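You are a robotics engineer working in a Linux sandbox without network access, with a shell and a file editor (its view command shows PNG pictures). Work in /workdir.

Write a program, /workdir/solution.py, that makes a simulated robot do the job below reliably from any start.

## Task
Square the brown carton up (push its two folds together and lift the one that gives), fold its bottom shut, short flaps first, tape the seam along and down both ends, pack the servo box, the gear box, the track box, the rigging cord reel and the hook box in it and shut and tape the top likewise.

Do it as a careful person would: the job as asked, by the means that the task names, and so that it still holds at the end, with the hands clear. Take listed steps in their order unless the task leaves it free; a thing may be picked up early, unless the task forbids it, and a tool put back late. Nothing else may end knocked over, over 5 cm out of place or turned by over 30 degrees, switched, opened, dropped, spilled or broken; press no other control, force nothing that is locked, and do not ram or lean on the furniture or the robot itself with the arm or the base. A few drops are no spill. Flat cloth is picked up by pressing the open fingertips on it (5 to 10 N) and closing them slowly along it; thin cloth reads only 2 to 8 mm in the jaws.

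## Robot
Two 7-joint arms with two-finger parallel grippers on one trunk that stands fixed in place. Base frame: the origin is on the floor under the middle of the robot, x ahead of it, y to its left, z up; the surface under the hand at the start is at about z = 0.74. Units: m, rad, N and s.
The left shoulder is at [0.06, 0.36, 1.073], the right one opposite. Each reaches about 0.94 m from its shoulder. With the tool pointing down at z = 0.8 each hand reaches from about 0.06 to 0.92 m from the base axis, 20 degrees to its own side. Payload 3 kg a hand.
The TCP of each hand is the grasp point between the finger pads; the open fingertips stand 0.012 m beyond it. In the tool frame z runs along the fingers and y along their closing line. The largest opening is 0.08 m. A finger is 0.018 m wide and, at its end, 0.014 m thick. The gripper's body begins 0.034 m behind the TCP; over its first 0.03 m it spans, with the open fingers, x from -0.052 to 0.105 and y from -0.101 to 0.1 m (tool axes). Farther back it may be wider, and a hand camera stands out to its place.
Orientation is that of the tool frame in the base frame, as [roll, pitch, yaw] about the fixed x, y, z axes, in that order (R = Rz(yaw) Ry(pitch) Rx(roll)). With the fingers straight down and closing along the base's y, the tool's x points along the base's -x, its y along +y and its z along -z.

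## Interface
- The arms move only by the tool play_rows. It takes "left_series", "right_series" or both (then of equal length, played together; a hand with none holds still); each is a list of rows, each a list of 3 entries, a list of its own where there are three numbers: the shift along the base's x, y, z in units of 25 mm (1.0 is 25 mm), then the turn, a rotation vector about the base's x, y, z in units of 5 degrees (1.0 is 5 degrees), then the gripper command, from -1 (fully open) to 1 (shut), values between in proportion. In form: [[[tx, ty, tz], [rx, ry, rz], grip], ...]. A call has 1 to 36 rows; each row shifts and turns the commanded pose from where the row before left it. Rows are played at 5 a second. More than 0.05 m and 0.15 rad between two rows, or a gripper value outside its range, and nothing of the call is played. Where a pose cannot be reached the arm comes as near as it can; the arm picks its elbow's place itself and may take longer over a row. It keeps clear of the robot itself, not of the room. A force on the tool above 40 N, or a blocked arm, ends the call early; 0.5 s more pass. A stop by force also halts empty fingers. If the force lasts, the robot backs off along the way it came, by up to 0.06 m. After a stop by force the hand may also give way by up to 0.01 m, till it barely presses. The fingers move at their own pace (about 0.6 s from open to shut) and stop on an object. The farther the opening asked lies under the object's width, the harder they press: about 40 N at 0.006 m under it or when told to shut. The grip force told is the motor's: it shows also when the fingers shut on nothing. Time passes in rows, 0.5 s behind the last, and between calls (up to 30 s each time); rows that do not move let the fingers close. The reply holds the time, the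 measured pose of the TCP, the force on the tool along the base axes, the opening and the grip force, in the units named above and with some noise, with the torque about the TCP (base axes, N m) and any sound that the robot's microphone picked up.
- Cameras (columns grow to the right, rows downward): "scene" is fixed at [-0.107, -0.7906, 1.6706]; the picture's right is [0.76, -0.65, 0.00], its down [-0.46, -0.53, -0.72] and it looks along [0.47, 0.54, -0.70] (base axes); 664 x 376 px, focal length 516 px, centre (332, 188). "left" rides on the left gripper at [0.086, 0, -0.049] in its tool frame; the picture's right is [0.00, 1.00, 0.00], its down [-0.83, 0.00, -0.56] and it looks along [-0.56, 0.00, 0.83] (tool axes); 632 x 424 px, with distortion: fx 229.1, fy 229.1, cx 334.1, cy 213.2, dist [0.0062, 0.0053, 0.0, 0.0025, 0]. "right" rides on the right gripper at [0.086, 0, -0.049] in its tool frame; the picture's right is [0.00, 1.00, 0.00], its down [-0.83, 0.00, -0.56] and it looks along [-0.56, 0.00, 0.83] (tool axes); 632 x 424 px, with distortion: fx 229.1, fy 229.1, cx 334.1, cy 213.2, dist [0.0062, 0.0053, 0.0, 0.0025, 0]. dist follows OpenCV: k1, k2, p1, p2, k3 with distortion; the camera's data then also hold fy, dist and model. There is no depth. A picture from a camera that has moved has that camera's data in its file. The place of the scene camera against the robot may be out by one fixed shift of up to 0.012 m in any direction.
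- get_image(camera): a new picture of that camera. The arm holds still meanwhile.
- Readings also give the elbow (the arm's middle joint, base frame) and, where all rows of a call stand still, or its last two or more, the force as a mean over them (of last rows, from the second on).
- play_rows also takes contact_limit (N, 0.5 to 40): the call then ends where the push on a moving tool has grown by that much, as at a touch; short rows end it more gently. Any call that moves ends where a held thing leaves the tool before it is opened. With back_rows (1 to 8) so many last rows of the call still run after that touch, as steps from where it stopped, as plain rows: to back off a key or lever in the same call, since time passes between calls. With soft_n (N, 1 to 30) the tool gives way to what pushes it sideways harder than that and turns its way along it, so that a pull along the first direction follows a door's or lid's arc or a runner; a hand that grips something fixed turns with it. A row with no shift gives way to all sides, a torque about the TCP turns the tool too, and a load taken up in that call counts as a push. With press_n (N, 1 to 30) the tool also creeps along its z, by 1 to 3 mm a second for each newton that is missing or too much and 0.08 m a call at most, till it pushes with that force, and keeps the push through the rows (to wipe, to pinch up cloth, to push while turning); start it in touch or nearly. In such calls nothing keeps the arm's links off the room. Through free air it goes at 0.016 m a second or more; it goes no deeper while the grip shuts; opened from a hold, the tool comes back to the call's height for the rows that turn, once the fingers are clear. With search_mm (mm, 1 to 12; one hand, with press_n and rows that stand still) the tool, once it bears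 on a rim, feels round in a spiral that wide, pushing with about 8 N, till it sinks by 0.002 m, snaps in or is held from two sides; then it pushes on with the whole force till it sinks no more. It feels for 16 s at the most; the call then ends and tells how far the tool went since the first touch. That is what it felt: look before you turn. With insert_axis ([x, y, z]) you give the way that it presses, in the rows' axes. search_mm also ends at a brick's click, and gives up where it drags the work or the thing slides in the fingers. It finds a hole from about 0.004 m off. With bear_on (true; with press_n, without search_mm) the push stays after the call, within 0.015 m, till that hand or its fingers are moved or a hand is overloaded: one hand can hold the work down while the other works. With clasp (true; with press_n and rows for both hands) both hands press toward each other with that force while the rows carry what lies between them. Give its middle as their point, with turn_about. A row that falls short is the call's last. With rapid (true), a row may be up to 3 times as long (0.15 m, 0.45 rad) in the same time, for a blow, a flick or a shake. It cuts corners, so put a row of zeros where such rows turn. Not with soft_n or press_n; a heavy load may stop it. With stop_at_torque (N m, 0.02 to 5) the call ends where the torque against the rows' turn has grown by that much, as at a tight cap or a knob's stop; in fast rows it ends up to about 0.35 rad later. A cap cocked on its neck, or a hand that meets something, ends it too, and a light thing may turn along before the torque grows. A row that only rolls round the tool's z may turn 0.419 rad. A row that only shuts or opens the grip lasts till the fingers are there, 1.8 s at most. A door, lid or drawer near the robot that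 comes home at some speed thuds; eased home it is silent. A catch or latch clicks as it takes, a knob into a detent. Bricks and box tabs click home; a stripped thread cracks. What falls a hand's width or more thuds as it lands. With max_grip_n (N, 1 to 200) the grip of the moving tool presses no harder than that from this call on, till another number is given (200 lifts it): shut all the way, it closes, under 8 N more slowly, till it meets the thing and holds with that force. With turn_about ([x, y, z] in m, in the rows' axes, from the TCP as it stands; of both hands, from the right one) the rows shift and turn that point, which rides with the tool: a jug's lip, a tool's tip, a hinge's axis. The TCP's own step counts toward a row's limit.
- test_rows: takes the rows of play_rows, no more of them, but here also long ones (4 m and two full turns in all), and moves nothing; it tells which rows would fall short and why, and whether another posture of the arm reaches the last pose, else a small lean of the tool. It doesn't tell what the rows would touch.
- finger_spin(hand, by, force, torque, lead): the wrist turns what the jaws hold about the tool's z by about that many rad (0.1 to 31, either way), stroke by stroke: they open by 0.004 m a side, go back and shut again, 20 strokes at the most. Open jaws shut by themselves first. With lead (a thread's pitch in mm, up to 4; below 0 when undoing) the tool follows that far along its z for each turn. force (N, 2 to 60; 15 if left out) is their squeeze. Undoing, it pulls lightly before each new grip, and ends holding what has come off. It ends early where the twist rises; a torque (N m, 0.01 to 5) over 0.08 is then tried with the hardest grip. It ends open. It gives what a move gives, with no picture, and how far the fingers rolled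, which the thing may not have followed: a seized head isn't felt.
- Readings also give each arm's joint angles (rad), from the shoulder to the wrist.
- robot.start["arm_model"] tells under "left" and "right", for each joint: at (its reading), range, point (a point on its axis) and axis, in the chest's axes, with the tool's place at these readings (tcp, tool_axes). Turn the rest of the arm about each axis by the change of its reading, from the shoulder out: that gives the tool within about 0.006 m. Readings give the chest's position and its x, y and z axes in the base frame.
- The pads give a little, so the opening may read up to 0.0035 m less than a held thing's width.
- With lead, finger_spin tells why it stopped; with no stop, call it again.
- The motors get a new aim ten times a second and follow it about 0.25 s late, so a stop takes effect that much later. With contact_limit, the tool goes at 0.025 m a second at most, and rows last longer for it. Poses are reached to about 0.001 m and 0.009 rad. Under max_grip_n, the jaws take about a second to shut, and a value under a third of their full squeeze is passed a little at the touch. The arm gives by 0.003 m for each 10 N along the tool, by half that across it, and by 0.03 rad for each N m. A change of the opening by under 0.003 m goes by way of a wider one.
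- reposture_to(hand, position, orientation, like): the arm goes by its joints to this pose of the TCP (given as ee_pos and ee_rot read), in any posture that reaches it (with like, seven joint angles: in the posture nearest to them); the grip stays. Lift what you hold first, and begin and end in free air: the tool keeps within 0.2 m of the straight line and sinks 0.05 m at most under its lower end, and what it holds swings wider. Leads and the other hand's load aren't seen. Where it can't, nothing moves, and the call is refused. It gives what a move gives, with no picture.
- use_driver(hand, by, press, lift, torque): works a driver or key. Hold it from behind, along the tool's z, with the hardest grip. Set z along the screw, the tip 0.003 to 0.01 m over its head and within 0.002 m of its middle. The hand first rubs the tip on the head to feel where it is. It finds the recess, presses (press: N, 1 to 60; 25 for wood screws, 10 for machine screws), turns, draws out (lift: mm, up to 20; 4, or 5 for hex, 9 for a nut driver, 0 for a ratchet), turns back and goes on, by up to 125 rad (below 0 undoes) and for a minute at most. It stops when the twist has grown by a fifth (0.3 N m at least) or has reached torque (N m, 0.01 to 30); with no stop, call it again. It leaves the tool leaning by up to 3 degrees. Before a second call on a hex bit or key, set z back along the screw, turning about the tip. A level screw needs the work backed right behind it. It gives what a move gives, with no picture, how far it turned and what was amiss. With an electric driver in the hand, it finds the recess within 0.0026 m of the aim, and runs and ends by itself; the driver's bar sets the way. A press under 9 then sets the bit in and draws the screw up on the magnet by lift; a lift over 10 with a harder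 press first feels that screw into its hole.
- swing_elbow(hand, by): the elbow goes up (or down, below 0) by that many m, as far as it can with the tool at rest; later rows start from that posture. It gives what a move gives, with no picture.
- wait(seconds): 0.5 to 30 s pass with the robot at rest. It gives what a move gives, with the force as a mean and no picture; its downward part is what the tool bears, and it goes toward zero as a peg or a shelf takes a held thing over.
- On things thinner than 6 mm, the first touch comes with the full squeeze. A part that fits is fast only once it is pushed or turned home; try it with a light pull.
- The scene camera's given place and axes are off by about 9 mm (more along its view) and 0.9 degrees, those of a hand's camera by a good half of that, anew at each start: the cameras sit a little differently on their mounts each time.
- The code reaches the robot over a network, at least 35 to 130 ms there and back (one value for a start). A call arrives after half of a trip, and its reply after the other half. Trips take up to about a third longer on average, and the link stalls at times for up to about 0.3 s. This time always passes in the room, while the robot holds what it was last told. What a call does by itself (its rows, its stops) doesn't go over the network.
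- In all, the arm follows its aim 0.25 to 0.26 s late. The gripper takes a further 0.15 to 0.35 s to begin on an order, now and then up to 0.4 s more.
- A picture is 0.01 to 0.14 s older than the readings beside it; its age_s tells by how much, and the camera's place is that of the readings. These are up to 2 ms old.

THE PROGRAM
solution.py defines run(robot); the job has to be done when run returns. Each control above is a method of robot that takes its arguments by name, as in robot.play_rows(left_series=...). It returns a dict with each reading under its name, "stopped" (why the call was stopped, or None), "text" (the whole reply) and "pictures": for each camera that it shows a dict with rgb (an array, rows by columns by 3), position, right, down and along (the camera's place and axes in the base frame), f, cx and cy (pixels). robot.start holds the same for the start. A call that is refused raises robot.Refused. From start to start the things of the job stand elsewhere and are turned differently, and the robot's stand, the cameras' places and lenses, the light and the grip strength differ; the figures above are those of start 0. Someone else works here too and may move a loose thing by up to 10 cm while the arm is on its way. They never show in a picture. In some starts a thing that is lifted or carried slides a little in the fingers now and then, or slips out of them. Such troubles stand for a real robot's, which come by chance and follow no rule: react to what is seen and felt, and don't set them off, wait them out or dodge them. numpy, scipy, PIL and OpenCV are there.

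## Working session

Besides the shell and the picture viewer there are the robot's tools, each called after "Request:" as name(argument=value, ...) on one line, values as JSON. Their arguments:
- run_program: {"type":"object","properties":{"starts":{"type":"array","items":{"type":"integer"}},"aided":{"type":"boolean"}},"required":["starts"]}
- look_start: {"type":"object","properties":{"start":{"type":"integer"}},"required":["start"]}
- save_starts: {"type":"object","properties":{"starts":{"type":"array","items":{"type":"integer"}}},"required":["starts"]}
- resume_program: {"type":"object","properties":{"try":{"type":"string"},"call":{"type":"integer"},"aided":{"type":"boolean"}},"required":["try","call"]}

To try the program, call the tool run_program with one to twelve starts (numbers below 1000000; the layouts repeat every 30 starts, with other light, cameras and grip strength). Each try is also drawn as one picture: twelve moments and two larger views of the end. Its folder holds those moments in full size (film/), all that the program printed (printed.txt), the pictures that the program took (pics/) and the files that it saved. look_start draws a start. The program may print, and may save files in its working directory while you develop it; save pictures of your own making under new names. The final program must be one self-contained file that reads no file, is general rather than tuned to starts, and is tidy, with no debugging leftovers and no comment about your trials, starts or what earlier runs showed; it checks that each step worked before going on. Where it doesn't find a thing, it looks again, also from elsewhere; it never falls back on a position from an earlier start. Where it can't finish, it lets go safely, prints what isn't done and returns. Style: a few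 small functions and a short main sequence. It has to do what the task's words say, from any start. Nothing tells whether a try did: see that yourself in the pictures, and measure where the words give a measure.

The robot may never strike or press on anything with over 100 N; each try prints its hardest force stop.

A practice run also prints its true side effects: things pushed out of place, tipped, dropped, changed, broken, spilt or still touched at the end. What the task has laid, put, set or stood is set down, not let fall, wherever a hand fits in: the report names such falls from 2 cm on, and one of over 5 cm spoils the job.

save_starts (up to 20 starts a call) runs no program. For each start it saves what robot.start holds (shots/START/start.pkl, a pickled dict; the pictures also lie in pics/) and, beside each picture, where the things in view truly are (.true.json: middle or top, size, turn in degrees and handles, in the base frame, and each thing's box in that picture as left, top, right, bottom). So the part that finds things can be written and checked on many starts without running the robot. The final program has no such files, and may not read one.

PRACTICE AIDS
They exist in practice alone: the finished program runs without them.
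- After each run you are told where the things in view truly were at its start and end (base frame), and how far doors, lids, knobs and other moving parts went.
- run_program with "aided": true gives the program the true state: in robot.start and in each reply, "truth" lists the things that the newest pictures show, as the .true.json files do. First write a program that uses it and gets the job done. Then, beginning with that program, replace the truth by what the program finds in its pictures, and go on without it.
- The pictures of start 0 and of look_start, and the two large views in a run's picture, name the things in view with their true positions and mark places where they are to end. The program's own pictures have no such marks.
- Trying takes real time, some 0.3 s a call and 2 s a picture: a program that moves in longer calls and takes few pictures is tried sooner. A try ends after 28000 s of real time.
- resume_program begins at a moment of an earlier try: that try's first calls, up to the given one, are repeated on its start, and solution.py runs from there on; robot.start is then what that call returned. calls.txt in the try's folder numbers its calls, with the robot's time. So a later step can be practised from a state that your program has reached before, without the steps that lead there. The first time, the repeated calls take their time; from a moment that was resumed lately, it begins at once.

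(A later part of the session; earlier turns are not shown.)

```bash
cd /workdir && cat src/c_job.py
```

```text
# ---------------------------------------------------------------- erecting and turning the carton

def square_up(arms, carton, goal):
    """Pushes the folds together, lifts the right one and bends the walls past square so that they rest square."""
    u = carton.along
    c = level(carton.middle, TABLE) - u * 0.003

    def lifter(along, up, lean=22, roll=12, yaw=0):
        """The right hand with the corner of one fingertip on the right fold."""
        R = rot(Z, -yaw) @ rot(u, roll) @ frame(-Z * cosd(lean) - u * sind(lean), -u)
        return c + u * along + Z * up - left_of(u) * 0.008 - R @ vec(-0.009, -0.025, TIP), R, jaws(0.05)

    def backer(along, up=0.0025, lean=0):
        """The left hand with the edge of its fingertips behind the left fold."""
        R = frame(-Z * cosd(lean) + u * sind(lean), u)
        return c + u * along + Z * up - R @ vec(-0.009, 0, TIP), R, jaws(0.04)

    def opening(angle, depth):
        depth *= np.interp(angle, [16, 24, 40], [1, 0.4, 0.13])
        return backer(0.1 - depth - 0.14 * (1 - cosd(angle))), lifter(-0.244 + depth, 0.14 * sind(angle) - 0.001)

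    def raising(angle):
        f, foot = np.interp(angle, [45, 84], [0, 1]), np.interp(angle, [45, 55], [-0.141, -0.21])
        return (backer(foot + 0.2 + max(-0.0015, 0.038 - 0.0685 * cosd(angle)), max(0.0025, 0.0685 * sind(angle) - 0.048)),
                lifter(foot - 0.14 * cosd(angle) - 0.0025 + 0.002 * f, 0.14 * sind(angle) - 0.001 - 0.003 * f,
                       22 - 22 * f, 12 + 3 * f, 45 * f))

    def leaning(angle, press):
        """The other fingertip bears on the upper wall, so that the lower one holds on the table."""
        return lifter(-0.2105 - 0.14 * cosd(angle) + 0.009 * cosd(angle) / sind(angle),
                      0.14 * sind(angle) - 0.001 - press, 0, 10, 45)

    beside = backer(0.111, 0.0035, 20), lifter(-0.248, 0.004)
    arms.pairs([[shifted(p, Z * up) for p in beside] for up in (0.12, 0.06)])
    arms.pairs([beside], step=0.005, contact_limit=10)
    arms.move([backer(0.103, 0.0035, 20), backer(0.101)], step=0.003)
    depth = 0.011
    for _ in range(4):
        arms.pairs([opening(2, depth)], step=0.003, still=2)
        dbg(arms, 'pushed %.4f' % depth)
        if arms.clamping() > 27:
            break
        depth += min(29 - arms.clamping(), 12) / 2000
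    require(arms.clamping() > 22, 'the folds are not between the fingers')
    arms.pairs([opening(a, depth) for a in (3, 4, 5, 6, 8, 10, 12, 14, 16, 20, 24)], step=0.02, still=2)
    dbg(arms, '24')
    if not 2 < arms.clamping() < 19:
        arms.pairs([opening(a, depth * 0.4) for a in (16, 8, 2)] + [beside], step=0.005)
        raise Trouble('the fold did not give')
    arms.pairs([opening(a, depth) for a in (28, 32, 36, 40, 45)], step=0.02, still=2)
    arms.pairs([raising(a) for a in (*range(46, 56), *range(58, 89, 2))], step=0.02, still=2)
    dbg(arms, '88')
    arms.move(right=[leaning(88, 0.003)], turn=0.03, still=2)
    arms.move([arms.by('left', u * 0.01), arms.by('left', u * 0.03 + Z * 0.04), arms.by('left', u * 0.15 + Z * 0.2)],
              [leaning(92, 0.003), leaning(96, 0.003)], step=0.02)
    arms.move(right=[leaning(a, 0.003) for a in range(99, 136, 3)], step=0.02, still=10)
    dbg(arms, 'over')
    arms.move(right=[leaning(a, 0.001) for a in range(135, 89, -3)], step=0.02, still=2)
    arms.move(right=[arms.by('right', Z * 0.004 - u * 0.006), arms.by('right', Z * 0.03 - u * 0.03)], step=0.005)


def on_wall(middle, inward, reach, line, tilt, camera):
    """Pose with both fingertips on a wall; line rolls the hand about inward, camera is 1 above and -1 below."""
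    below = rot(inward * np.sign(inward[1]), line) @ -Z
    z = inward * cosd(tilt) + below * sind(tilt)
    tips = middle - inward * (reach + 0.009 * abs(sind(tilt)))
    return tips - z * TIP, frame(z, -camera * below), jaws(0.052)


def carry(arms, poses, steps, force):
    """Clamps the carton between both hands with this force, takes it through poses(share of the way, gap) and lets go."""
    arms.pairs([[shifted(p, Z * 0.1) for p in poses(0, 0.022)]])
    arms.pairs([poses(0, 0.022), poses(0, 0.006)], step=0.005, contact_limit=10)
    for gap in np.arange(0, -0.009, -0.001):
        arms.pairs([poses(0, gap)], step=0.003, still=2)
        if arms.clamping() > 6:
            break
    dbg(arms, 'clamp %.4f' % gap)
    require(arms.clamping() > 6, 'the carton is not between the hands')
    shares = np.linspace(0, 1, steps + 1)
    for i in range(0, steps, 4):
        gap = max(gap - np.clip(force - arms.clamping(), -4, 4) / 4000, -0.012)
        try:
            arms.pairs([poses(f, gap) for f in shares[i:i + 5]], step=0.02, still=2, contact_limit=12)
        except Trouble:
            if i + 4 < steps:
                arms.pairs([poses(f, gap) for f in shares[i::-1]], step=0.02, contact_limit=12)
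            raise
        dbg(arms, 'carry %d %.4f %.1f' % (i, gap, arms.clamping()))
        require(arms.clamping() > 2, 'the carton has left the hands')
    arms.spread(0.025)


def upturn(arms, carton, goal):
    """Rolls the lying carton onto its top flaps, with its length along y."""
    c, u = carton[:2]

    def poses(f, gap, roll_ahead=0):
        roll, lift = np.interp(f, [0.05, 0.95], [0, 90]), np.interp(f, [0, 0.05, 0.95, 1], [0, 0.012, 0.012, 0])
        axis = heading(np.interp(roll, [0, 90], [bearing(u), 90]))
        middle = level(c + (goal.middle - c) * roll / 90, TABLE + 0.0735 * cosd(roll) + 0.116 * sind(roll) + lift)
        middle += rot(axis, roll) @ (Z * 0.04 + left_of(axis) * 0.012)
        return (on_wall(middle, -axis, 0.103 + gap, roll - 27 + roll_ahead, 22 + 13 * f, -1),
                on_wall(middle, axis, 0.103 + gap, roll - 27, 50 - 15 * f, 1))

    arms.pairs([[shifted(p, Z * 0.15) for p in poses(0, 0.03, 45)]])
    carry(arms, poses, 20, 8)


def turn_over(arms, carton, goal):
    """Rolls the carton from its top flaps onto its taped bottom, with its length along x."""
    c, u = carton[:2]

    def poses(f, gap):
        roll = np.interp(f, [0.15, 0.9], [0, 180])
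        height = np.interp(f, [0, 0.15, 0.75, 0.9, 0.975, 1], [UPTURNED, 0.911, 0.911, 0.88, UPRIGHT + 0.01, UPRIGHT + 0.002])
        middle = level(c + (goal.middle - c) * min(f / 0.15, 1), height)
        axis = heading(90 + np.interp(f, [0, 0.15, 0.75, 0.95], [bearing(u), -10, -10, 0]))
        tilt = np.interp(roll, [0, 90, 135, 180], [55, 0, -10, -36])
        return [on_wall(middle, inward, 0.0715 + gap, roll, tilt, -1) for inward in (-axis, axis)]

    arms.set_elbow('left', 0.7)
    carry(arms, poses, 40, 10)


def slide(arms, carton, goal):
    """Pinches a standing long flap and slides the carton to the goal."""

    def pinch(f):
        along = heading(np.interp(f, [0, 1], [bearing(carton.along), bearing(goal.along)]))
        p = carton.middle + level(goal.middle - carton.middle) * f - left_of(along) * 0.0715
        return p + Z * 0.095, frame(-Z, -along)

    p, R = pinch(0)
    arms.move(right=[(p + Z * 0.05, R, jaws(0.05))])
    arms.move(right=[(p,)], step=0.005, contact_limit=6)
    arms.squeeze('right', 1)
    dbg(arms, 'pinch %.4f' % arms.opening('right'))
    try:
        require(arms.opening('right') > 0.0012, 'the flap is not in the fingers')
        arms.move(right=[pinch(f) for f in np.linspace(0.1, 1, 10)], step=0.015, turn=0.07, still=2)
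    finally:
        arms.squeeze('right', jaws(0.04))


# ---------------------------------------------------------------- folding

def on_flap(hinge, inward, angle, reach, tilt, opening, gap=0.0):
    """Pose with the fingertips on the outside of a flap folded in by angle, reach from its hinge."""
    z = inward * cosd(tilt) - Z * sind(tilt)
    normal = inward * cosd(angle) - Z * sind(angle)
    tips = hinge + reach * (inward * sind(angle) + Z * cosd(angle))
    tips -= normal * (0.003 + gap + 0.009 * abs(sind(angle - tilt)))
    return tips - z * TIP, frame(z, Z * inward[1]), jaws(opening)


def fold_pair(arms, poses, slow, furthest, gap, seconds):
    """Both hands fold two opposite flaps together and hold them there to set the creases."""
    arms.pairs([[shifted(p, Z * 0.09) for p in poses(0, 0.04)]])
    arms.pairs([poses(0, 0.025), poses(0, 0.005)], step=0.005, contact_limit=8)
    arms.pairs([poses(a, 0) for a in range(0, slow[0], 5)], step=0.008)
    for angle in slow:
        arms.pairs([poses(angle, 0)])
        for _ in range(8):
            if max(np.linalg.norm(arms.force(h)) for h in HANDS) > 21:
                arms.wait(0.5)
    arms.pairs([poses(a, 0) for a in range(slow[-1], furthest, 5)], step=0.008)
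    arms.pairs([poses(furthest, gap)], step=0.003, still=2)
    dbg(arms, 'folded', True)
    arms.wait(seconds)
    arms.pairs([poses(a, 0) for a in range(furthest, 19, -10)] + [poses(0, 0.02)], step=0.015)


def fold_short_flaps(arms, carton, goal):
    c, u = carton[:2]

    def poses(angle, gap):
        reach = np.interp(angle, [0, 60, 90, 135], [0.035, 0.03, 0.027, 0.022])
        tilt = np.interp(angle, [100, 135], [30, 46])
        return [on_flap(c + out * HALF_LENGTH + Z * 0.0425, -out, angle, reach, tilt, 0.06, gap) for out in (u, -u)]

    fold_pair(arms, poses, [10], 135, -0.0075, 20)


def fold_long_flaps(arms, carton, goal):
    """They wedge on the edges of the short flaps at first, and get past them only slowly."""
    c, side = carton.middle, left_of(carton.along)

    def poses(angle, gap):
        reach = np.interp(angle, [0, 40, 90], [0.055, 0.05, 0.035])
        return [on_flap(c + out * HALF_WIDTH + Z * 0.046, -out, angle, reach, tilt, 0.076, gap)
                for out, tilt in ((side, 65), (-side, 38))]

    fold_pair(arms, poses, range(12, 39, 2), 90, -0.002, 4)


# ---------------------------------------------------------------- taping

def gun_pose(roller, ahead, lean):
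    """Tool pose that puts the roller there, with the handle leaning ahead by lean."""
    R = frame(np.cross(ahead, Z), Z * cosd(lean) + ahead * sind(lean)) @ DROOP
    return roller - R @ ROLLER, R


def roller_place(arms):
    p, R = arms.pose('right')
    return p + R @ ROLLER


def holds_gun(arms):
    return 0.018 < arms.opening('right') < 0.027


def gun_grasp(gun, up=0.0):
    c, u = gun
    return c - u * 0.05 - left_of(u) * 0.016 + Z * (up - 0.002), frame(-Z, -u)


def take_gun(arms, eyes, gun):
    arms.move(right=[(*gun_grasp(gun, 0.07), jaws(0.06))], still=1)
    seen = find_outline(eyes.glance('right'), 'red', GUN, gun)
    dbg_found(eyes, 'tape gun', seen)
    require(seen and apart(seen.middle, gun.middle) < 0.012, 'the tape gun has been moved')
    try:
        arms.move(right=[gun_grasp(gun)], step=0.005, contact_limit=8)
        arms.squeeze('right', 1, 14)
        dbg(arms, 'gun %.4f %.0fN' % (arms.opening('right'), arms.now['right_finger_force']))
        require(holds_gun(arms), 'the handle is not in the fingers')
    except Trouble:
        arms.squeeze('right', jaws(0.06))
        raise


def lift_gun(arms, gun):
    """The gun is too head-heavy for the pads alone: lightly held, it tips till its handle rests against the hand."""
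    arms.move(right=[gun_grasp(gun, 0.085)], step=0.008, still=3)
    arms.squeeze('right', 1)
    arms.move(right=[gun_grasp(gun, 0.27)], step=0.03)


def return_gun(arms, gun):
    """Tells whether the gun was still in the hand."""
    held = holds_gun(arms)
    if held:
        here = arms.aim['right'][0]
        arms.move(right=[(level(here, max(here[2] + 0.06, 0.99)),), gun_grasp(gun, 0.27), gun_grasp(gun, 0.085)])
        with suppress(Trouble):
            arms.move(right=[gun_grasp(gun, 0.001)], step=0.005, still=2, contact_limit=15, max_grip_n=14)
        dbg(arms, 'gun down')
    arms.squeeze('right', jaws(0.05))
    return held


def bear_on_wall(arms, inward, give):
    """Presses the roller on a wall; the wrist's torque tells its force more finely than the force reading does."""
    lever = np.cross(roller_place(arms) - arms.pose('right')[0], -inward)
    free, force, touches = arms.torque('right'), 0, 0
    for _ in range(8):
        arms.move(right=[arms.by('right', inward * (4.6 - force) * give)], step=0.003, still=1)
        force = (arms.torque('right') - free) @ lever / (lever @ lever)
        touches += force > 3
        dbg_tape(arms, 'bear %.1f' % force)
        if force > 4 or touches == 3:
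            return True
    return False


def tape_seam(arms, carton):
    """One strip up the far end, along the seam and down the near end, while the left hand holds the carton."""
    c, u = carton[:2]
    top, ahead, side = c + Z * HALF_HEIGHT, -u, left_of(u)
    dbg_frame(top, ahead, side)

    def gun(along, up, lean):
        return gun_pose(top + ahead * along + Z * up, ahead, lean)

    def roll_on_top(along, lean):
        goal = level(top + ahead * along, roller_place(arms)[2])
        arms.move(right=[gun_pose(goal, ahead, lean)], step=0.005, press_n=8, insert_axis=[0, 0, -1])
        dbg_tape(arms, 'top')

    def astride(up):
        return top + ahead * 0.072 + Z * (up + 0.013), frame(-Z - ahead * 0.14, ahead), jaws(0.056)

    def sideways(up):
        return shifted(on_flap(top + u * 0.035 + side * HALF_WIDTH - Z * 0.003, -side, 90, 0.022, 70, 0.06), Z * up)

    aside = gun_pose(top - side * 0.22 + Z * 0.1, ahead, 50)
    arms.move([astride(0.1), astride(0.05)], [aside, gun_pose(top - side * 0.2 + u * 0.07 + Z * 0.07, ahead, 10)])
    arms.move([astride(-0.005)], step=0.005, still=2)
    dbg(arms, 'astride', True)
    arms.move(right=[gun(-0.13, 0.05, 5), gun(-0.128, -0.049, 5), gun(-0.12, -0.049, 5)], step=0.025, still=2)
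    arms.listen()
    require(bear_on_wall(arms, ahead, 0.0014), 'the roller found no wall')
    arms.move(right=[arms.by('right', Z * 0.046)], step=0.005)
    dbg_tape(arms, 'far')
    up_far_end = 'rip' in arms.heard
    arms.move(right=[gun(-0.117, 0, 5), gun(-0.113, 0.014, 8), gun(-0.102, 0.02, 10), gun(-0.095, 0.016, 10)], step=0.006)
    arms.move(right=[()], still=9, press_n=8, insert_axis=[0, 0, -1])
    roll_on_top(-0.07, 10)
    require('rip' in arms.listen(), 'the tape did not take hold')
    arms.move([astride(0.02)], step=0.01)
    arms.move([shifted(astride(0.03), side * 0.2), shifted(sideways(0.08), side * 0.15)])
    roll_on_top(0.085, 20)
    arms.move([sideways(0.05), sideways(0.01)])
    arms.move([sideways(-0.005)], step=0.004, still=2)
    dbg(arms, 'sideways', True)
    roll_on_top(0.097, 20)
    arms.move(right=[arms.by('right', Z * 0.005)], step=0.004, still=1)
    arms.aim['right'] = arms.pose('right')
    arms.move(right=[gun(0.112, 0.014, 25), gun(0.125, 0.006, 54), gun(0.12, -0.007, 54)], step=0.006, turn=0.1, still=2)
    dbg_tape(arms, 'corner')
    along_seam = arms.listen().count('rip') > 3
    down_near_end = bear_on_wall(arms, u, 0.0008)
    arms.move(right=[arms.by('right', -Z * 0.04)], step=0.004)
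    dbg_tape(arms, 'near')
    down_near_end &= 'rip' in arms.listen()
    p, R = arms.aim['right']
    for lean in range(47, 28, -3):
        arms.move(right=[gun_pose(p + R @ ROLLER, ahead, lean)], step=0.005)
        if 'snap' in arms.heard:
            break
    dbg_tape(arms, 'lean %d' % lean)
    arms.move(right=[arms.by('right', ahead * 0.02)], step=0.004)
    arms.move(right=[gun(0.14, 0.06, 25)], step=0.02)
    arms.move([sideways(0.03)], step=0.01)
    arms.move([shifted(sideways(0.15), side * 0.15)], [aside])
    dbg_tape(arms, 'away')
    require(up_far_end and along_seam and down_near_end, 'the tape did not run off all the way')


# ---------------------------------------------------------------- packing

def room_lacking(place, carton):
    """How far the carton's left wall reaches into the room that the hand needs at this place."""
    c, u = place
    hand = min((c + u * along + left_of(u) * across)[1] for along in (-0.052, 0.105) for across in (-0.1, 0.1))
    return carton.middle[1] + HALF_WIDTH + 0.02 - hand


def holds_good(arms):
    return arms.grip['left'] == 1 and arms.opening('left') > 0.015


def good_grasp(good, place, up=0.0):
    return level(place.middle, BOARD + good.size[2] - 0.005 + up), frame(-Z, place.along)


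def take_good(arms, eyes, good, place):
    arms.move([good_grasp(good, place, 0.14), (*good_grasp(good, place, 0.04), jaws(good.size[1] + 0.028))], still=1)
    seen = find_good(eyes.glance('left'), good, place.middle, 0.08)
    dbg_found(eyes, good.name, seen)
    require(seen and apart(seen.middle, place.middle) < 0.009, f'the {good.name} has been moved')
    arms.move([good_grasp(good, place)], step=0.005, contact_limit=6)
    arms.squeeze('left', 1)
    dbg(arms, 'good %.4f' % arms.opening('left'))
    require(holds_good(arms), f'the {good.name} is not in the fingers')
    arms.move([good_grasp(good, place, 0.185)], step=0.03)


def put_in(arms, good, carton):
    """The hand is wider than the carton, so it goes down as far as the flaps allow."""
    c, u = carton[:2]
    slot = c + u * good.slot[0] + left_of(u) * good.slot[1] + Z * 0.088
    arms.move([(slot + Z * 0.075, frame(-Z, left_of(u)))], step=0.03)
    arms.move([(slot,)], step=0.005, contact_limit=6)
    require(holds_good(arms), f'the {good.name} has slipped')
    arms.squeeze('left', jaws(arms.opening('left') + 0.01))
    arms.move([(slot + Z * 0.08,)])


def put_back(arms, good, place):
    if holds_good(arms):
        arms.move([(level(arms.aim['left'][0], 0.96),), good_grasp(good, place, 0.185), good_grasp(good, place, 0.03)])
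        with suppress(Trouble):
            arms.move([good_grasp(good, place)], step=0.005, contact_limit=6)
    arms.squeeze('left', jaws(good.size[1] + 0.028))
```

```bash
cd /workdir && cat src/d_main.py && cat src/b3_eyes.py
```

```text
# ---------------------------------------------------------------- the job

class Job:
    """The steps of the job; each looks at what came of it and tries again where it has to."""

    def __init__(self, robot):
        self.arms = Arms(robot)
        self.eyes = Eyes(self.arms)
        self.mishaps = Trouble, robot.Refused
        self.carton = self.spot = self.board = self.gun = self.gun_home = None

    def attempt(self, act, *arguments):
        try:
            act(*arguments)
            return True
        except self.mishaps as mishap:
            print('Mishap:', mishap)
            dbg(self.arms, 'MISHAP %s' % mishap, True)
            self.arms.retreat()
            return False

    def survey(self):
        """The leaflet stands behind the middle of the work place: it tells where to look for the rest and where there is room."""
        self.arms.park()
        for hand, y in zip(HANDS, (0.1, -0.12)):
            require(any(self.attempt(self.eyes.calibrate, hand, vec(x, y, TABLE)) for x in (0.5, 0.44, 0.56)),
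                    f'the {hand} camera cannot be set')
            self.arms.park(hand)
        foot = self.eyes.outlined('leaflet', 'white', LEAFLET, Thing(vec(0.73, -0.2, TABLE), X)).middle
        self.spot = vec(np.clip(0.485, foot[0] - 0.255, foot[0] - 0.17), foot[1] + 0.045, TABLE)
        self.gun = Thing(foot + vec(-0.19, -0.29, 0.035), X)
        self.board = Thing(level(foot + vec(-0.21, 0.315, 0), BOARD), Y)
        self.carton = self.eyes.carton('right', Carton(foot + vec(-0.19, 0.085, 0), Y, 'flat'))

    def change(self, act, state, middle=None, along=None):
        """Has act bring the carton into this state, at this place if one is given."""
        for _ in range(3):
            before = self.carton
            goal = Carton(before.middle if middle is None else middle, before.along if along is None else along, state)
            self.arms.park()
            smooth = self.attempt(act, self.arms, before, goal)
            self.arms.park()
            self.carton = self.eyes.carton('right', *((goal, before) if smooth else (before, goal)))
            if self.carton.state == state and (smooth or act in (square_up, upturn, turn_over)):
                return
        raise Trouble(f'the carton is {self.carton.state} and not {state}')

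    def shift(self, place, along):
        for _ in range(3):
            if apart(self.carton.middle, place) > 0.015 or self.carton.along @ along < cosd(6):
                self.change(slide, self.carton.state, level(place, self.carton.middle[2]), along)

    def erect(self):
        self.change(square_up, 'tube', self.carton.middle - self.carton.along * 0.11)
        self.change(upturn, 'open', level(self.spot, UPTURNED), Y)

    def fold(self):
        self.shift(self.spot, Y)
        self.change(fold_short_flaps, 'half')
        self.shift(self.spot + Y * 0.015, heading(25))
        self.change(fold_long_flaps, 'roof')

    def use_gun(self, arms, carton, goal):
        self.gun = self.eyes.outlined('tape gun', 'red', GUN, self.gun)
        take_gun(arms, self.eyes, self.gun)
        self.gun_home = self.gun_home or self.gun
        try:
            lift_gun(arms, self.gun)
            carton = self.eyes.carton('left', carton)
            require(holds_gun(arms), 'the tape gun has slipped')
            tape_seam(arms, carton)
        finally:
            if return_gun(arms, self.gun_home):
                self.gun, self.gun_home = self.gun_home, None

    def tape(self):
        self.change(self.use_gun, 'taped')

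    def fetch(self, good):
        place = self.eyes.good(good, self.board)
        lacking = room_lacking(place, self.carton)
        crowded = 0 < lacking < 0.13
        if crowded:
            self.shift(self.carton.middle - Y * (lacking + 0.02), X)
            self.arms.park()
        try:
            take_good(self.arms, self.eyes, good, place)
            if crowded:
                self.shift(self.spot, X)
                self.arms.park()
            put_in(self.arms, good, self.carton)
        except self.mishaps:
            put_back(self.arms, good, place)
            raise

    def pack(self):
        self.change(turn_over, 'open', level(self.spot, UPRIGHT), X)
        waiting, tried = list(GOODS), []
        while waiting:
            good = min(waiting, key=lambda good: tried.count(good) // 2)
            require(tried.count(good) < 4, 'left out: ' + ', '.join(good.name for good in waiting))
            tried.append(good)
            self.shift(self.spot, X)
            self.arms.park('right')
            released, before = self.attempt(self.fetch, good), self.carton
            self.carton = self.eyes.carton('left', before)
            seen = find_good(self.eyes.view, good, self.carton.middle, 0.11)
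            dbg_log('INSIDE', good.name, released, seen and seen.middle - self.carton.middle)
            if seen or released and apart(before.middle, self.carton.middle) < 0.015:
                waiting.remove(good)


def run(robot):
    job = Job(robot)
    steps = [('finding the carton', job.survey), ('squaring it up', job.erect), ('folding its bottom', job.fold),
             ('taping its bottom', job.tape), ('packing it', job.pack), ('folding its top', job.fold),
             ('taping its top', job.tape)]
    steps = dbg_steps(job, steps)
    while steps and job.attempt(steps[0][1]):
        steps.pop(0)
    job.arms.park()
    print('Not done: ' + ', '.join(name for name, _ in steps) if steps else 'The carton is packed and taped.')
def overlook(outline, thing):
    """The point to look at, and the height over it from which the whole outline shows."""
    low, high = outline.min((0, 1)), outline.max((0, 1))
    return thing.middle + thing.along * (low[0] + high[0]) / 2 + Z * high[2], max(high - low) + 0.005


class Eyes:
    """Finds things with the hands' cameras."""

    VIEWPOINTS = ((0 * X, 0, 0), (0 * X, 25, 0.06), (0 * X, -25, 0.1), (-0.15 * Y, 0, 0.1), (0.15 * Y, 0, 0.1),
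                  (-0.12 * X, 0, 0.1), (0.12 * X, 0, 0.1))    # shift, yaw, added height

    def __init__(self, arms):
        self.arms, self.errors, self.view = arms, {}, None

    def picture(self, hand):
        reply = self.arms.robot.get_image(camera=hand)
        dbg_picture(self, hand, reply)
        return reply['pictures'][hand]

    def glance(self, hand):
        self.view = view_of(self.picture(hand), self.errors[hand])
        return self.view

    def hover(self, hand, target, height, yaw=0, lean=15):
        """Brings the camera over the target, or as near to that as the arm reaches with ease."""
        homeward = level(SHOULDER[hand] - target)
        camera = target + Z * height - heading(yaw) * height * sind(27 - lean)
        camera += unit(homeward) * 0.7 * max(0, np.linalg.norm(homeward) - 0.62)
        R = rot(Z, yaw) @ rot(Y, lean) @ DOWN
        self.arms.one(hand, [(camera - R @ CAMERA, R, -1)], still=2)

    def calibrate(self, hand, target):
        pictures = []
        for yaw, lean, height in ((-60, 10, 0.3), (0, 30, 0.3), (60, 10, 0.3), (0, 0, 0.36)):
            self.hover(hand, target, height, yaw, lean)
            pictures.append(self.picture(hand))
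        self.errors[hand] = mount_error(pictures, target)

    def search(self, hand, name, find, sight, guesses):
        """Looks from over each guess and then from round about; what shows off centre is looked at again."""
        for shift, yaw, higher in self.VIEWPOINTS:
            places = [guess._replace(middle=guess.middle + shift) for guess in guesses]
            for place in places:
                target, height = sight(place)
                self.hover(hand, target, height + higher, yaw)
                found = find(self.glance(hand), places)
                dbg_found(self, name, found)
                if found and apart(sight(found)[0], target) > 0.04:
                    self.hover(hand, *sight(found), yaw)
                    found = find(self.glance(hand), [found] + [other for other in places if other[2:] != found[2:]])
                    dbg_found(self, name, found)
                if found:
                    return found
        raise Trouble(f'the {name} is nowhere to be seen')

    def carton(self, hand, *guesses):
        return self.search(hand, 'carton', find_carton, lambda carton: overlook(CARTON[carton.state], carton), guesses)

    def outlined(self, name, colour, outline, guess):
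        return self.search('right', name, lambda view, places: find_outline(view, colour, outline, places[0]),
                           lambda thing: overlook(outline, thing), [guess])

    def good(self, good, guess):
        return self.search('left', good.name, lambda view, places: find_good(view, good, places[0].middle, 0.22),
                           lambda thing: (thing.middle, 0.26), [guess])
```

```bash
cd /workdir && cat src/b1_cam.py && cat src/b2_find.py
```

```text
# ---------------------------------------------------------------- pictures

View = namedtuple('View', 'rgb position axes lens dist')


def view_of(picture, error):
    """The picture with its camera shifted and turned by error, in the camera's own axes."""
    axes = np.column_stack([picture[k] for k in ('right', 'down', 'along')])
    lens = np.array([[picture['f'], 0, picture['cx']], [0, picture['fy'], picture['cy']], [0, 0, 1]])
    return View(picture['rgb'], picture['position'] + axes @ error[:3],
                axes @ Rotation.from_rotvec(error[3:]).as_matrix(), lens, vec(*picture['dist']))


def pixels(view, points):
    x, y, z = np.moveaxis((points - view.position) @ view.axes, -1, 0)
    x, y = (np.clip(v / np.maximum(z, 1e-3), -3, 3) for v in (x, y))
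    k1, k2, p1, p2, k3 = view.dist
    r2 = x * x + y * y
    k = 1 + r2 * (k1 + r2 * (k2 + r2 * k3))
    x, y = x * k + 2 * p1 * x * y + p2 * (r2 + 2 * x * x), y * k + 2 * p2 * x * y + p1 * (r2 + 2 * y * y)
    return np.stack([x, y, np.ones_like(x)], -1) @ view.lens[:2].T


def rays(view, places):
    flat = cv2.undistortPoints(np.float64(places).reshape(-1, 1, 2), view.lens, view.dist)[:, 0]
    return np.column_stack([flat, np.ones(len(flat))]) @ view.axes.T


def colours(view, points):
    """What the picture shows at a two-dimensional array of points."""
    return cv2.remap(view.rgb, np.float32(pixels(view, points)), None, cv2.INTER_LINEAR, borderMode=cv2.BORDER_REPLICATE)


def grid(middle, along, reach, pitch):
    """A level square of points; its rows run along, its columns to the left."""
    ticks = np.arange(-round(reach / pitch), round(reach / pitch) + 1) * pitch
    return middle + ticks[:, None, None] * along + ticks[:, None] * left_of(along)


def on_level(view, places, z):
    ways = rays(view, places)
    return view.position + ways * (z - view.position[2]) / ways[:, 2:]


def in_sight(view, points):
    """Whether the points lie in the picture, clear of the fingers at its lower edge."""
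    x, y = np.moveaxis(pixels(view, points) / view.rgb.shape[1::-1], -1, 0)
    return (x > 0.01) & (x < 0.99) & (y > 0.01) & (y < 0.99) & ((y < 0.67) | (np.abs(x - 0.52) < 0.15))


def peak(scores):
    """Row and column of the highest score, between the cells."""
    at = np.unravel_index(np.argmax(scores[1:-1, 1:-1]), np.subtract(scores.shape, 2))
    around = scores[at[0]:at[0] + 3, at[1]:at[1] + 3]
    return vec(*(i + 1 + (c - a) / (4 * b - 2 * a - 2 * c + 1e-9) for i, (a, b, c) in zip(at, (around[:, 1], around[1]))))


def matches(a, b, ground, half, search):
    """Pixels in two views that show the same patches of the table; half and search are in cells of ground."""
    grey_a, grey_b = (cv2.cvtColor(colours(v, ground), cv2.COLOR_RGB2GRAY) for v in (a, b))
    edge = half + search
    both = cv2.erode(np.uint8(in_sight(a, ground) & in_sight(b, ground)), np.ones((2 * edge, 2 * edge)), borderValue=0)
    corners = cv2.goodFeaturesToTrack(grey_a, 600, 0.003, 9, mask=both, blockSize=7)
    found = []
    for j, i in [] if corners is None else np.int32(corners[:, 0]):
        scores = cv2.matchTemplate(grey_b[i - edge:i + edge + 1, j - edge:j + edge + 1],
                                   grey_a[i - half:i + half + 1, j - half:j + half + 1], cv2.TM_CCOEFF_NORMED)
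        if scores.max() > 0.85 and np.ptp(np.argwhere(scores > scores.max() - 0.06), axis=0).max() < 5:
            found.append((ground[i, j], ground[i, j] + level(peak(scores) - search) * 0.001))
    found = np.reshape(found, (-1, 2, 3))
    return pixels(a, found[:, 0]), pixels(b, found[:, 1])


def mount_error(pictures, target):
    """How the camera sits on its mount: the error that makes its views of the table agree."""

    def misses(error):
        out = [error / vec(4, 4, 7, 7, 7, 7) * 0.4]
        for a, b, places_a, places_b in pairs:
            if len(places_a):
                a, b = view_of(a, error), view_of(b, error)
                gap = on_level(a, places_a, TABLE) - on_level(b, places_b, TABLE)
                parallax = rays(a, places_a) / rays(a, places_a)[:, 2:] - rays(b, places_b) / rays(b, places_b)[:, 2:]
                size = np.linalg.norm(parallax, axis=1)
                out += [np.cross(gap, parallax)[:, 2] / size, np.sum(gap * parallax, 1) / size / np.hypot(1, 4 * size)]
        return np.concatenate(out) * 1000

    ground, error = grid(level(target, TABLE), X, 0.33, 0.001), np.zeros(6)
    for half, search, scale in ((12, 20, 1.5), (9, 7, 0.5), (9, 5, 0.3)):
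        pairs = [(a, b, *matches(view_of(a, error), view_of(b, error), ground, half, search))
                 for a, b in combinations(pictures, 2)]
        error = least_squares(misses, error, loss='cauchy', f_scale=scale, x_scale=0.005).x
    dbg_log('CAL', (error * 1000).round(1), np.sum(np.abs(misses(error)) < 0.6), len(misses(error)))
    require(np.sum(np.abs(misses(error)) < 0.6) > 150, 'too little of the table shows to set the camera by')
    return error


# ---------------------------------------------------------------- finding things in a picture

def mirrored(edges, *mirrors):
    edges = np.array(edges)
    for mirror in mirrors or (X, Y):
        edges = np.concatenate([edges, edges[:, ::-1] * (1 - 2 * mirror)])
    return edges


def polygon(corners):
    return list(zip(corners, corners[1:]))


# The edges that show from above, as (along, across, up) from a thing's middle, with the thing to their left.
LONG_RIM = (0.098, 0.0725, 0.116), (0, 0.0725, 0.116)
LONG_CREASE = (0.098, 0.0725, 0.0475), (0, 0.0725, 0.0475)
CARTON = {
    'flat': mirrored(polygon([(0.0995, 0, 0.006), (0.0995, 0.115, 0.007), (-0.2395, 0.115, 0.009), (-0.2395, 0, 0.006)])
                     + [((-0.0345, 0.114, 0.012), (-0.0345, 0.049, 0.012)), ((-0.0405, 0.049, 0.012), (-0.0405, 0.114, 0.012))], Y),
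    'tube': mirrored(polygon([(0.0995, 0, 0.146), (0.0995, 0.116, 0.146), (0, 0.116, 0.146)])),
    'open': mirrored([LONG_RIM, ((0.1025, 0, 0.1125), (0.1025, 0.066, 0.1125))]),
    'half': mirrored([LONG_RIM, ((0.098, 0.0715, 0.05), (0.098, 0.0715, 0.116)), ((0.1015, 0, 0.044), (0.1015, 0.064, 0.044)),
                      ((0.0325, 0.064, 0.053), (0.0325, 0, 0.053))]),
    'roof': mirrored([LONG_CREASE, ((0.098, 0.024, 0.093), (0.098, 0.07, 0.049)), ((0.031, 0.015, 0.047), (0.031, 0, 0.047))]),
    'taped': mirrored([LONG_CREASE, ((0.1, 0, 0.0475), (0.1, 0.068, 0.0475))])}
LEAFLET = mirrored(polygon([(0.05, 0.21, 0.087), (0, 0.21, 0), (0, 0, 0)]), Y)
GUN = np.array(polygon([vec(0.035, 0.009, 0.029) + heading(a) * 0.038 for a in range(0, 361, 30)])
               + polygon([(-0.046, -0.004, 0.008), (-0.159, -0.004, 0.008), (-0.159, -0.028, 0.008), (-0.046, -0.028, 0.008)]))


def hsv(rgb):
    return cv2.split(cv2.cvtColor(cv2.GaussianBlur(np.float32(rgb) / 255, (0, 0), 1), cv2.COLOR_RGB2HSV))


def colour_mask(rgb, colour):
    hue, saturation, value = hsv(rgb)
    if colour == 'white':
        return (saturation < 0.3) & (value > 0.7 * np.percentile(value[saturation < 0.3], 97))
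    middle, width, least = COLOURS[colour]
    glaring = np.maximum(1, value / 0.45)
    return (np.abs((hue - middle + 180) % 360 - 180) < width) & (saturation * glaring > least) & (value > 0.07)


def card_mask(rgb):
    """Card is a slightly redder brown than the table's wood."""
    r, g, b = cv2.split(np.log(cv2.GaussianBlur(np.float32(rgb), (0, 0), 1.3) + 4))
    redness, brown = r - g - 0.4 * (g - b), (r - b > 0.33) & (r - g > 0.1)
    redness -= np.percentile(redness[brown & (g - b < 0.7)], 30)
    return brown * np.clip(redness / 0.022 - 0.35, 0, 1) * (redness < 0.3)


def edge_steps(view, outline, poses, spread, samples):
    """The step in colour and that in the mask across each short piece of the outline, in each pose (x, y, z, bearing)."""
    marks = []
    for a, b in outline:
        pieces = max(1, round(np.linalg.norm(b - a) / 0.035))
        line = a + (b - a) * (np.arange(pieces * samples)[:, None] + 0.5) / (pieces * samples)
        inward = unit(left_of(b - a)) if apart(a, b) else -X * np.sign(a[0])
        marks += np.split(line[:, None] + np.outer((spread, -spread), inward), pieces)
    turns = Rotation.from_euler('z', -poses[:, 3:], degrees=True).as_matrix()
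    seen = colours(view, poses[:, None, :3] + np.reshape(marks, (-1, 3)) @ turns).reshape(len(poses), -1, samples, 2, 4)
    steps = (seen[..., 0, :] - seen[..., 1, :]).mean(2)
    return np.log1p(np.linalg.norm(steps[..., :3] * (1, 3, 2), axis=-1) / 3), steps[..., 3]


def fit_outline(view, mask, outline, guess):
    """The best place for the outline near the guess, and how well it shows there (0 to 2)."""
    pose = vec(*guess.middle, bearing(guess.along))
    layers = np.dstack([cv2.cvtColor(np.float32(view.rgb) / 255, cv2.COLOR_RGB2Lab), np.float32(mask)])
    view = view._replace(rgb=cv2.GaussianBlur(layers, (0, 0), 1))
    for step, count, spread, samples, weight in ((0.005, 26, 0.005, 2, 5), (0.001, 6, 0.0025, 6, 1), (0.0003, 4, 0.002, 10, 0)):
        ticks = np.arange(-count, count + 1) * step
        shifts = np.array([(x, y, 0, 0) for x in ticks for y in ticks])
        tried = [pose + shifts + (0, 0, 0, turn) for turn in ticks * 700 if abs(turn) < 46]
        scores = [np.dot((1, weight), np.mean(edge_steps(view, outline, p, spread, samples), -1)) for p in tried]
        pose = np.concatenate(tried)[np.argmax(scores)]
    colour, masked = edge_steps(view, outline, pose[None], 0.004, 10)
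    return Thing(pose[:3], heading(pose[3])), masked.mean() + np.mean((colour > 1.2) | (masked > 0.4))


def find_outline(view, colour, outline, guess):
    thing, score = fit_outline(view, colour_mask(view.rgb, colour), outline, guess)
    dbg_score(colour, score)
    return thing if score > 1.2 else None


def taped_share(view, carton):
    """How much of the seam is covered by tape, which is a stronger colour than the card beside it or else glares."""
    points = grid(carton.middle + Z * HALF_HEIGHT, carton.along, 0.09, 0.005)
    _, saturation, value = hsv(colours(view, points))
    seam, beside = [16, 17, 19, 20], [7, 11, 25, 29]
    stronger, brighter = (layer[:, seam].min(1) / layer[:, beside].mean(1) for layer in (saturation, value))
    lit = value[:, beside[::3]].mean(1) > 0.6 * np.percentile(view.rgb.max(2), 85) / 255
    return np.mean(lit & (((stronger > 1.15) & (brighter > 0.6)) | (brighter > 1.12)))


def find_carton(view, guesses):
    """The guess (a Carton) that fits the picture best, moved to where it shows."""
    best, least = None, 1.1
    for guess in guesses:
        thing, score = fit_outline(view, card_mask(view.rgb), CARTON[guess.state], guess)
        dbg_score(guess.state, score, guess.state == 'taped' and taped_share(view, thing))
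        if guess.state == 'taped':
            score += 0.5 if taped_share(view, thing) > 0.7 else -1
        if score > least:
            best, least = Carton(*thing, guess.state), score
    return best


def find_block(view, colour, size, near, reach):
    """A block of this colour and about this size within reach of near: where its colour shows both at its foot and its top."""
    ground = grid(level(near, BOARD), X, reach, 0.001)
    foot, top = (cv2.morphologyEx(np.uint8(colour_mask(colours(view, ground + Z * up), colour)), cv2.MORPH_CLOSE, np.ones((7, 7)))
                 for up in (0, size[2]))
    mask = cv2.morphologyEx(foot & top, cv2.MORPH_OPEN, np.ones((3, 3)))
    best, least = None, np.inf
    for blob in cv2.findContours(mask, cv2.RETR_EXTERNAL, cv2.CHAIN_APPROX_SIMPLE)[0]:
        corners = cv2.boxPoints(cv2.minAreaRect(blob))[:, ::-1] * 0.001
        short, long = sorted((level(corners[1] - corners[0]), level(corners[2] - corners[1])), key=np.linalg.norm)
        length, width = np.linalg.norm(long), np.linalg.norm(short)
        if size[0] - 0.018 < length < size[0] + 0.02 and size[2] - 0.008 < width < size[1] + 0.015:
            misfit = abs(length - size[0]) + abs(width - size[1]) + 0.1 * (1 - cv2.contourArea(blob) / length / width / 1e6)
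            if misfit < least:
                along = max((long, short), key=lambda side: abs(unit(side)[1])) if size[0] < 1.2 * size[1] else long
                best, least = Thing(ground[0, 0] + level(corners.mean(0)), unit(along)), misfit
    return best


def find_disc(view, size, near, reach):
    """The white flange of a standing reel, by its dark hole."""
    ground = grid(level(near, BOARD + size[2]), X, reach, 0.001)
    radius = np.hypot(*np.mgrid[-26:27, -26:27]) * 0.001
    pattern = np.float32(np.interp(radius, [0.004, 0.006, size[0] / 2 - 0.001, size[0] / 2 + 0.001], [0.2, 1, 1, 0.75]))
    scores = cv2.matchTemplate(np.float32(colours(view, ground).min(2)), pattern, cv2.TM_CCOEFF_NORMED)
    dbg_score('disc', scores.max())
    return Thing(ground[26, 26] + level(peak(scores)) * 0.001, Y) if scores.max() > 0.6 else None


def find_good(view, good, near, reach):
    found = find_disc(view, good.size, near, reach) if good.colour == 'yellow' else None
    found = found or find_block(view, good.colour, good.size, near, reach)
    return found and found._replace(along=found.along * np.sign(found.along @ heading(120)))
```

```bash
cd /workdir && cat dry.py; cat t_ends.py; cat ts.py; cat tq.py; cat lm.py; ls; ls tries 2>/dev/null | tail -20
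```

```text
"""Kinematic dry run of the job on known layouts: joint margins, reach, elbow and clearances."""
import sys,inspect,pickle,glob,numpy as np
from multiprocessing import Pool
import ik,lay,looks
from scipy.spatial.transform import Rotation as Rot
def layouts():
    out={}
    for s in range(30):
        T=lay.things(s)
        for f in sorted(glob.glob('/workdir/runs/*_start*/look*.pkl')):
            if int(f.split('_start')[1].split('/')[0].split('_')[0])%30==s:
                d=pickle.load(open(f,'rb'))
                for k,v in d['T'].items():
                    if k=='leaflet' or k=='red tape gun' and v['centre'][2]<.78 or d['kind'] in('leaflet','flat') or f[-6:-4] in('09','10'): T.setdefault(k,v)
        if 'leaflet' not in T: c=T['blue bench towel']['centre'] if 'blue bench towel' in T else None; T['leaflet']=c and dict(centre=[c[0]+.305,c[1]-.565,.873])
        G={12:([.602,-.557,.775],6),20:([.602,-.56,.775],0),9:([.46,-.55,.775],0),24:([.47,-.47,.775],10)}
        if s in G: T.setdefault('red tape gun',dict(centre=G[s][0],yaw=G[s][1]))
        if s in(12,20): T['leaflet']=dict(centre=[.9,-.275,.873])
        if 'red tape gun' in T and T['leaflet']: out[s]=T
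    return out
def handpts(op):
    P=[]
    for s in(-1,1):
        for x in(-.009,.009):
            P+=[(x,s*op/2,.012),(x,s*(op/2+.014),.012),(x,s*(op/2+.022),-.02)]
    nf=len(P)
    for z in(-.036,-.07,-.105):
        for y in np.linspace(-.1,.1,9):
            w=.05 if abs(y)<.03 else .03 if abs(y)<.09 else .022
            P+=[(-w,y,z),(min(w,.032),y,z)]
    for x,z in((.068,-.036),(.105,-.045),(.105,-.075)):
        P+=[(x,-.022,z),(x,.022,z)]
    for z in(-.14,-.18):
        P+=[(.046*np.cos(a),.046*np.sin(a),z) for a in np.arange(8)*np.pi/4]
    return np.array(P),nf
def boxd(P,c,yaw,half):
    a=np.radians(yaw); d=P-c; q=np.abs(np.c_[d[:,0]*np.cos(a)+d[:,1]*np.sin(a),-d[:,0]*np.sin(a)+d[:,1]*np.cos(a),d[:,2]])-half
def cyld(P,c,r,top):
    q=np.c_[np.linalg.norm(P[:,:2]-c[:2],axis=1)-r,P[:,2]-top]
GO=['servo box','gear box','track box','rigging cord reel','hook box']
class Fake:
    def __init__(s,T):
        s.T=T; s.A={'left':ik.L,'right':ik.Rr}; s.q={h:a.at.copy() for h,a in s.A.items()}; s.op={h:.08 for h in s.A}
        s.pose={h:a.fk(a.at)[:2] for h,a in s.A.items()}; s.worst={}; s.goods=True; s.phase=''; s.t=0; s.start=s.reply(); s.rows=[]
    def reply(s):
        r=dict(text='',stopped=None,time=s.t)
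        for h in s.A:
            r.update({h+'_ee_pos':s.pose[h][0],h+'_ee_rot':Rot.from_matrix(s.pose[h][1]).as_euler('xyz'),h+'_opening':s.op[h],h+'_force':np.zeros(3),h+'_wrist_torque':np.zeros(3),h+'_finger_force':0,h+'_joint angles':s.q[h],h+'_mean force':np.array([0,30. if h=='left' else -30.,0])*(s.t<99)+np.array([0,7.5 if h=='left' else -7.5,0])})
        return r
    def label(s):
        st=[f.function for f in inspect.stack(0)]
        st=[f for f in st if f not in('label','note','check','play_rows','reposture_to','move','one','pairs','squeeze','job','run','shut','go','<module>','mapstar','worker','_bootstrap','_launch','__init__','_Popen','start','_repopulate_pool_static','_repopulate_pool','Pool','<listcomp>','<lambda>','attempt','change','shift','erect','fold','tape','pack','fetch','survey','<genexpr>','spread','play','locate','_job','set_elbow')]
        st=st or ['misc']
        if st[-1]=='use_gun' and len(st)>1: st[-1]='gun '+st[-2]
        return s.phase+' '+st[-1]+(' park' if 'park' in st[:-1] else '')
    def note(s,lab,k,v):
        w=s.worst.setdefault(lab,{}); w[k]=min(w.get(k,9),v)
    def follow(s,h,k=.003):
        A=s.A[h]; q=s.q[h]; p,R=s.pose[h]
        for it in range(4):
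            p1,R1,Ax,P=A.fk(q); e=np.r_[p-p1,.3*Rot.from_matrix(R@R1.T).as_rotvec()]
            if it and np.linalg.norm(e)<3e-4: break
            J=np.vstack([np.cross(Ax,p1-P).T,.3*Ax.T]); Ji=J.T@np.linalg.inv(J@J.T+2e-4*np.eye(6))
            dq=Ji@e+(np.eye(7)-Ji@J)@(2*k*(A.at-q))*(it==0); q=q+dq/max(1,np.abs(dq).max()/.3); q[3]=max(q[3],.55)
        s.q[h]=q; return np.linalg.norm(e),P
    def check(s,lab,h,e,J):
        T=s.T; A=s.A[h]; q=s.q[h]; p,R=s.pose[h]; H=h[0].upper()
        s.note(lab,H+'lim',np.minimum(q-A.lo,A.hi-q)[[0,1,2,4,5,6]].min()); s.note(lab,H+'q4',q[3]-100*max(e-.003,0))
        pts,nf=handpts(s.op[h]); P=p+pts@R.T; W=J[4:7]
        if h=='left': s.note(lab,'wall',.54+(T['leaflet']['centre'][1]+.275)-J[3][1]-.12)
        s.note(lab,H+'table',min(P[nf:,2].min(),W[:,2].min()-.06)-.746)
        if h=='left' and s.goods and 'good' not in lab:
            s.note(lab,'goods',min(boxd(P,np.array(T[n]['centre']),T[n]['yaw'],np.array(T[n]['size'])/2).min() for n in GO if n in T))
        if h=='right' and not any(k in lab for k in('gun','tape')):
            g=T['red tape gun']; a=np.radians(g['yaw']); u=np.array([np.cos(a),np.sin(a),0]); u*=np.sign(u[0]); v=np.cross(ik.Z,u); c=np.array(g['centre'])
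            d=lambda P:min(cyld(P,c+.041*u+.009*v,.058,.804).min(),cyld(P,c+.14*u-.045*v,.013,.804).min(),boxd(P,c-.085*u-.016*v,g['yaw'],np.array([.07,.012,.016])).min())
            s.note(lab,'gun',min(d(P),d(W)-.06))
        lf=np.array(T['leaflet']['centre']); foot=np.array([lf[0]-.0965,lf[1],.74]); up=ik.unit([.153,0,.265]); n=np.cross(ik.Y,up)
        d=lambda P:boxd(np.c_[(P-foot)@up,(P-foot)[:,1],(P-foot)@n],np.array([.153,0,0]),0,np.array([.153,.21,.002])).min()
        s.note(lab,H+'leaf',min(d(P),d(W)-.06))
        s.rows.append((lab,h,p,q.copy(),J[3]))
        return np.vstack([P,W])
    def play_rows(s,left_series=None,right_series=None,**o):
        lab=s.label(); ser={h:x for h,x in(('left',left_series),('right',right_series)) if x}
        for i in range(len(next(iter(ser.values())))):
            if i and all(not np.any(x[i][0]) and np.abs(x[i][1]).max()<1e-6 for x in ser.values()): s.t+=.2; continue
            PP={}
            for h,x in ser.items():
                t,r,g=x[i]; p,R=s.pose[h]
                s.pose[h]=p+np.array(t)*.025,Rot.from_rotvec(np.radians(np.array(r)*5)).as_matrix()@R; s.op[h]=(1-g)*.04
                PP[h]=s.check(lab,h,*s.follow(h))
            for h in s.A:
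                if h not in PP: PP[h]=s.pose[h][0]+handpts(s.op[h])[0]@s.pose[h][1].T
            D=np.linalg.norm(PP['left'][:,None]-PP['right'][None],axis=2); s.note(lab,'hands',D.min()); s.t+=.2
            if D.min()<.035 and 'tape' in lab and s.phase=='' and len(sys.argv)==2: print(round(D.min(),3),np.unravel_index(D.argmin(),D.shape),[(s.pose[h][0]).round(3) for h in s.A],[((PP[h][i]-s.pose[h][0])@s.pose[h][1]).round(3) for h,i in zip(s.A,np.unravel_index(D.argmin(),D.shape))])
        s.t+=.5
        return s.reply()
    def reposture_to(s,hand,position,orientation,like):
        s.pose[hand]=np.array(position),Rot.from_euler('xyz',orientation).as_matrix(); s.q[hand]=np.array(like,float)
        for _ in range(8): s.follow(hand,0)
        return s.reply()
    def wait(s,seconds): s.t+=seconds; return s.reply()
def go(item):
    n,T=item; G={}
    src=''.join(open('/workdir/src/'+f).read() for f in('a_core.py','b1_cam.py','b2_find.py','b3_eyes.py','c_job.py','d_main.py'))+open('/workdir/dryjob.py').read()
    G.update(dbg=lambda *a:0,log=lambda *a:0,dbg_move=lambda *a:0); SQ=src[:src.index("dbg(arms, '24')")].count('\n'); G['SQ']=SQ; exec(src,G)
    F=Fake(T); G['job'](F,T); return n,F.worst,F.rows
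LIM=dict(lim=.15,q4=.9,wall=.03,table=.02,goods=.015,gun=.02,leaf=.03,hands=.04)
if __name__=='__main__':
    Ls=layouts(); pick=[int(a) for a in sys.argv[1:]] or [0,9,12,20,14,17,22,24,26,28]
    res=Pool(2).map(go,[(n,Ls[n]) for n in pick]); pickle.dump(res,open('v/dry.pkl','wb'))
    for lab in res[0][1]:
        o=''
        for k in res[0][1][lab]:
            v,n=min((w[lab][k],n) for n,w,_ in res if k in w.get(lab,{}))
            if v<LIM[k.lstrip('LR')]: o+=' %s %.3f(#%d)'%(k,v,n)
        if o: print('%-28s'%lab,o)
def run(robot):
    job=Job(robot); arms,eyes=job.arms,job.eyes
    eyes.errors={h:np.zeros(6) for h in HANDS}
    arms.park()
    T=truth(robot.get_image(camera='scene')); t=T['brown carton']; u=heading(t['yaw']); c=vec(*t['centre']); u=u*np.sign(u[0]); 
    s=np.sign((vec(*T['back wall']['centre'])-c)@left_of(u)) if 'back wall' in T else -1
    c=c+s*left_of(u)*.0715; log(c,u)
    for sg,lean,back,up in((1,0,.07,.125),(-1,-10,.08,.115)):
        R=rot(Z,bearing(u))@rot(Z,0 if sg>0 else 179)@rot(Y,lean)@DOWN
        p=c-sg*u*(.1+back)+Z*up-R@CAMERA
        if sg<0: arms.move(right=[(vec(.5,-.2,1.1),rot(Z,100)@DOWN)])
        try: arms.move(right=[(level(p,1.05),R,-1),(p,)],still=2)
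        except Trouble as e: log(e)
        eyes.picture('right'); arms.move(right=[(level(p,1.08),)])
import sys; from tr import *
for run in sys.argv[1:]:
    o=[]
    for r in trace(run):
        h=[l[7:] for l in r['text'].splitlines() if l.startswith('heard')]
        if h and 'thud' not in h[0]: o.append('%.0f:%s'%(r['time'],h[0].replace('rip','r').replace(', ','').replace('snap','S')))
    print(run,' '.join(o))
import sys; from tr import *
np.set_printoptions(precision=2,suppress=True,linewidth=220)
run,h,t0,t1=sys.argv[1],sys.argv[2],float(sys.argv[3]),float(sys.argv[4])
for r in trace(run):
    if t0<=r['time']<=t1: print('%.0f'%r['time'],np.array(r[h+'_ee_pos']),np.array(r[h+'_joint angles']),np.array(r[h+'_elbow']))
import sys,looks,cv2,numpy as np
run,cols,sc=sys.argv[1],int(sys.argv[2]),float(sys.argv[3]); L=list(looks.every(run)); ims=[]
for i in map(int,sys.argv[4:]):
    d=L[i-1]; im=cv2.resize(np.ascontiguousarray(d['pic']['rgb'][::-1,::-1,::-1]),None,fx=sc,fy=sc,interpolation=cv2.INTER_AREA); cv2.putText(im,'%d %s %s'%(i,d['kind'],d['hand']),(5,im.shape[0]-6),0,.5,(255,255,255),1); ims.append(im)
while len(ims)%cols: ims.append(ims[0]*0)
cv2.imwrite('v/a.png',np.vstack([np.hstack(ims[i:i+cols]) for i in range(0,len(ims),cols)]))
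bx.py
dbg.py
dry.py
dryjob.py
dshow.py
e1.py
e2.py
e3.py
e4.py
e5.py
e5h.py
e6.py
fitik.py
fl.py
geo.py
gn.py
ik.py
lay.py
lay2.py
lib0.py
lib1.py
lm.py
looks.py
mk.sh
mont.py
p.sh
pics
runs
s1.py
s2.py
s3.py
shots
solution.py
sq.py
src
src_v1
src_v2
src_v3
srch.py
start0
t1.py
t2.py
t3.py
t_creep.py
t_ends.py
t_long.py
t_tape.py
t_wall.py
tg.py
tp.py
tq.py
tr.py
ts.py
tv.py
v
vc.py
vd.py
vd2.py
vf.py
vg.py
vh.py
vis.py
vo.py
vt.py
vw.py
vx.py
```

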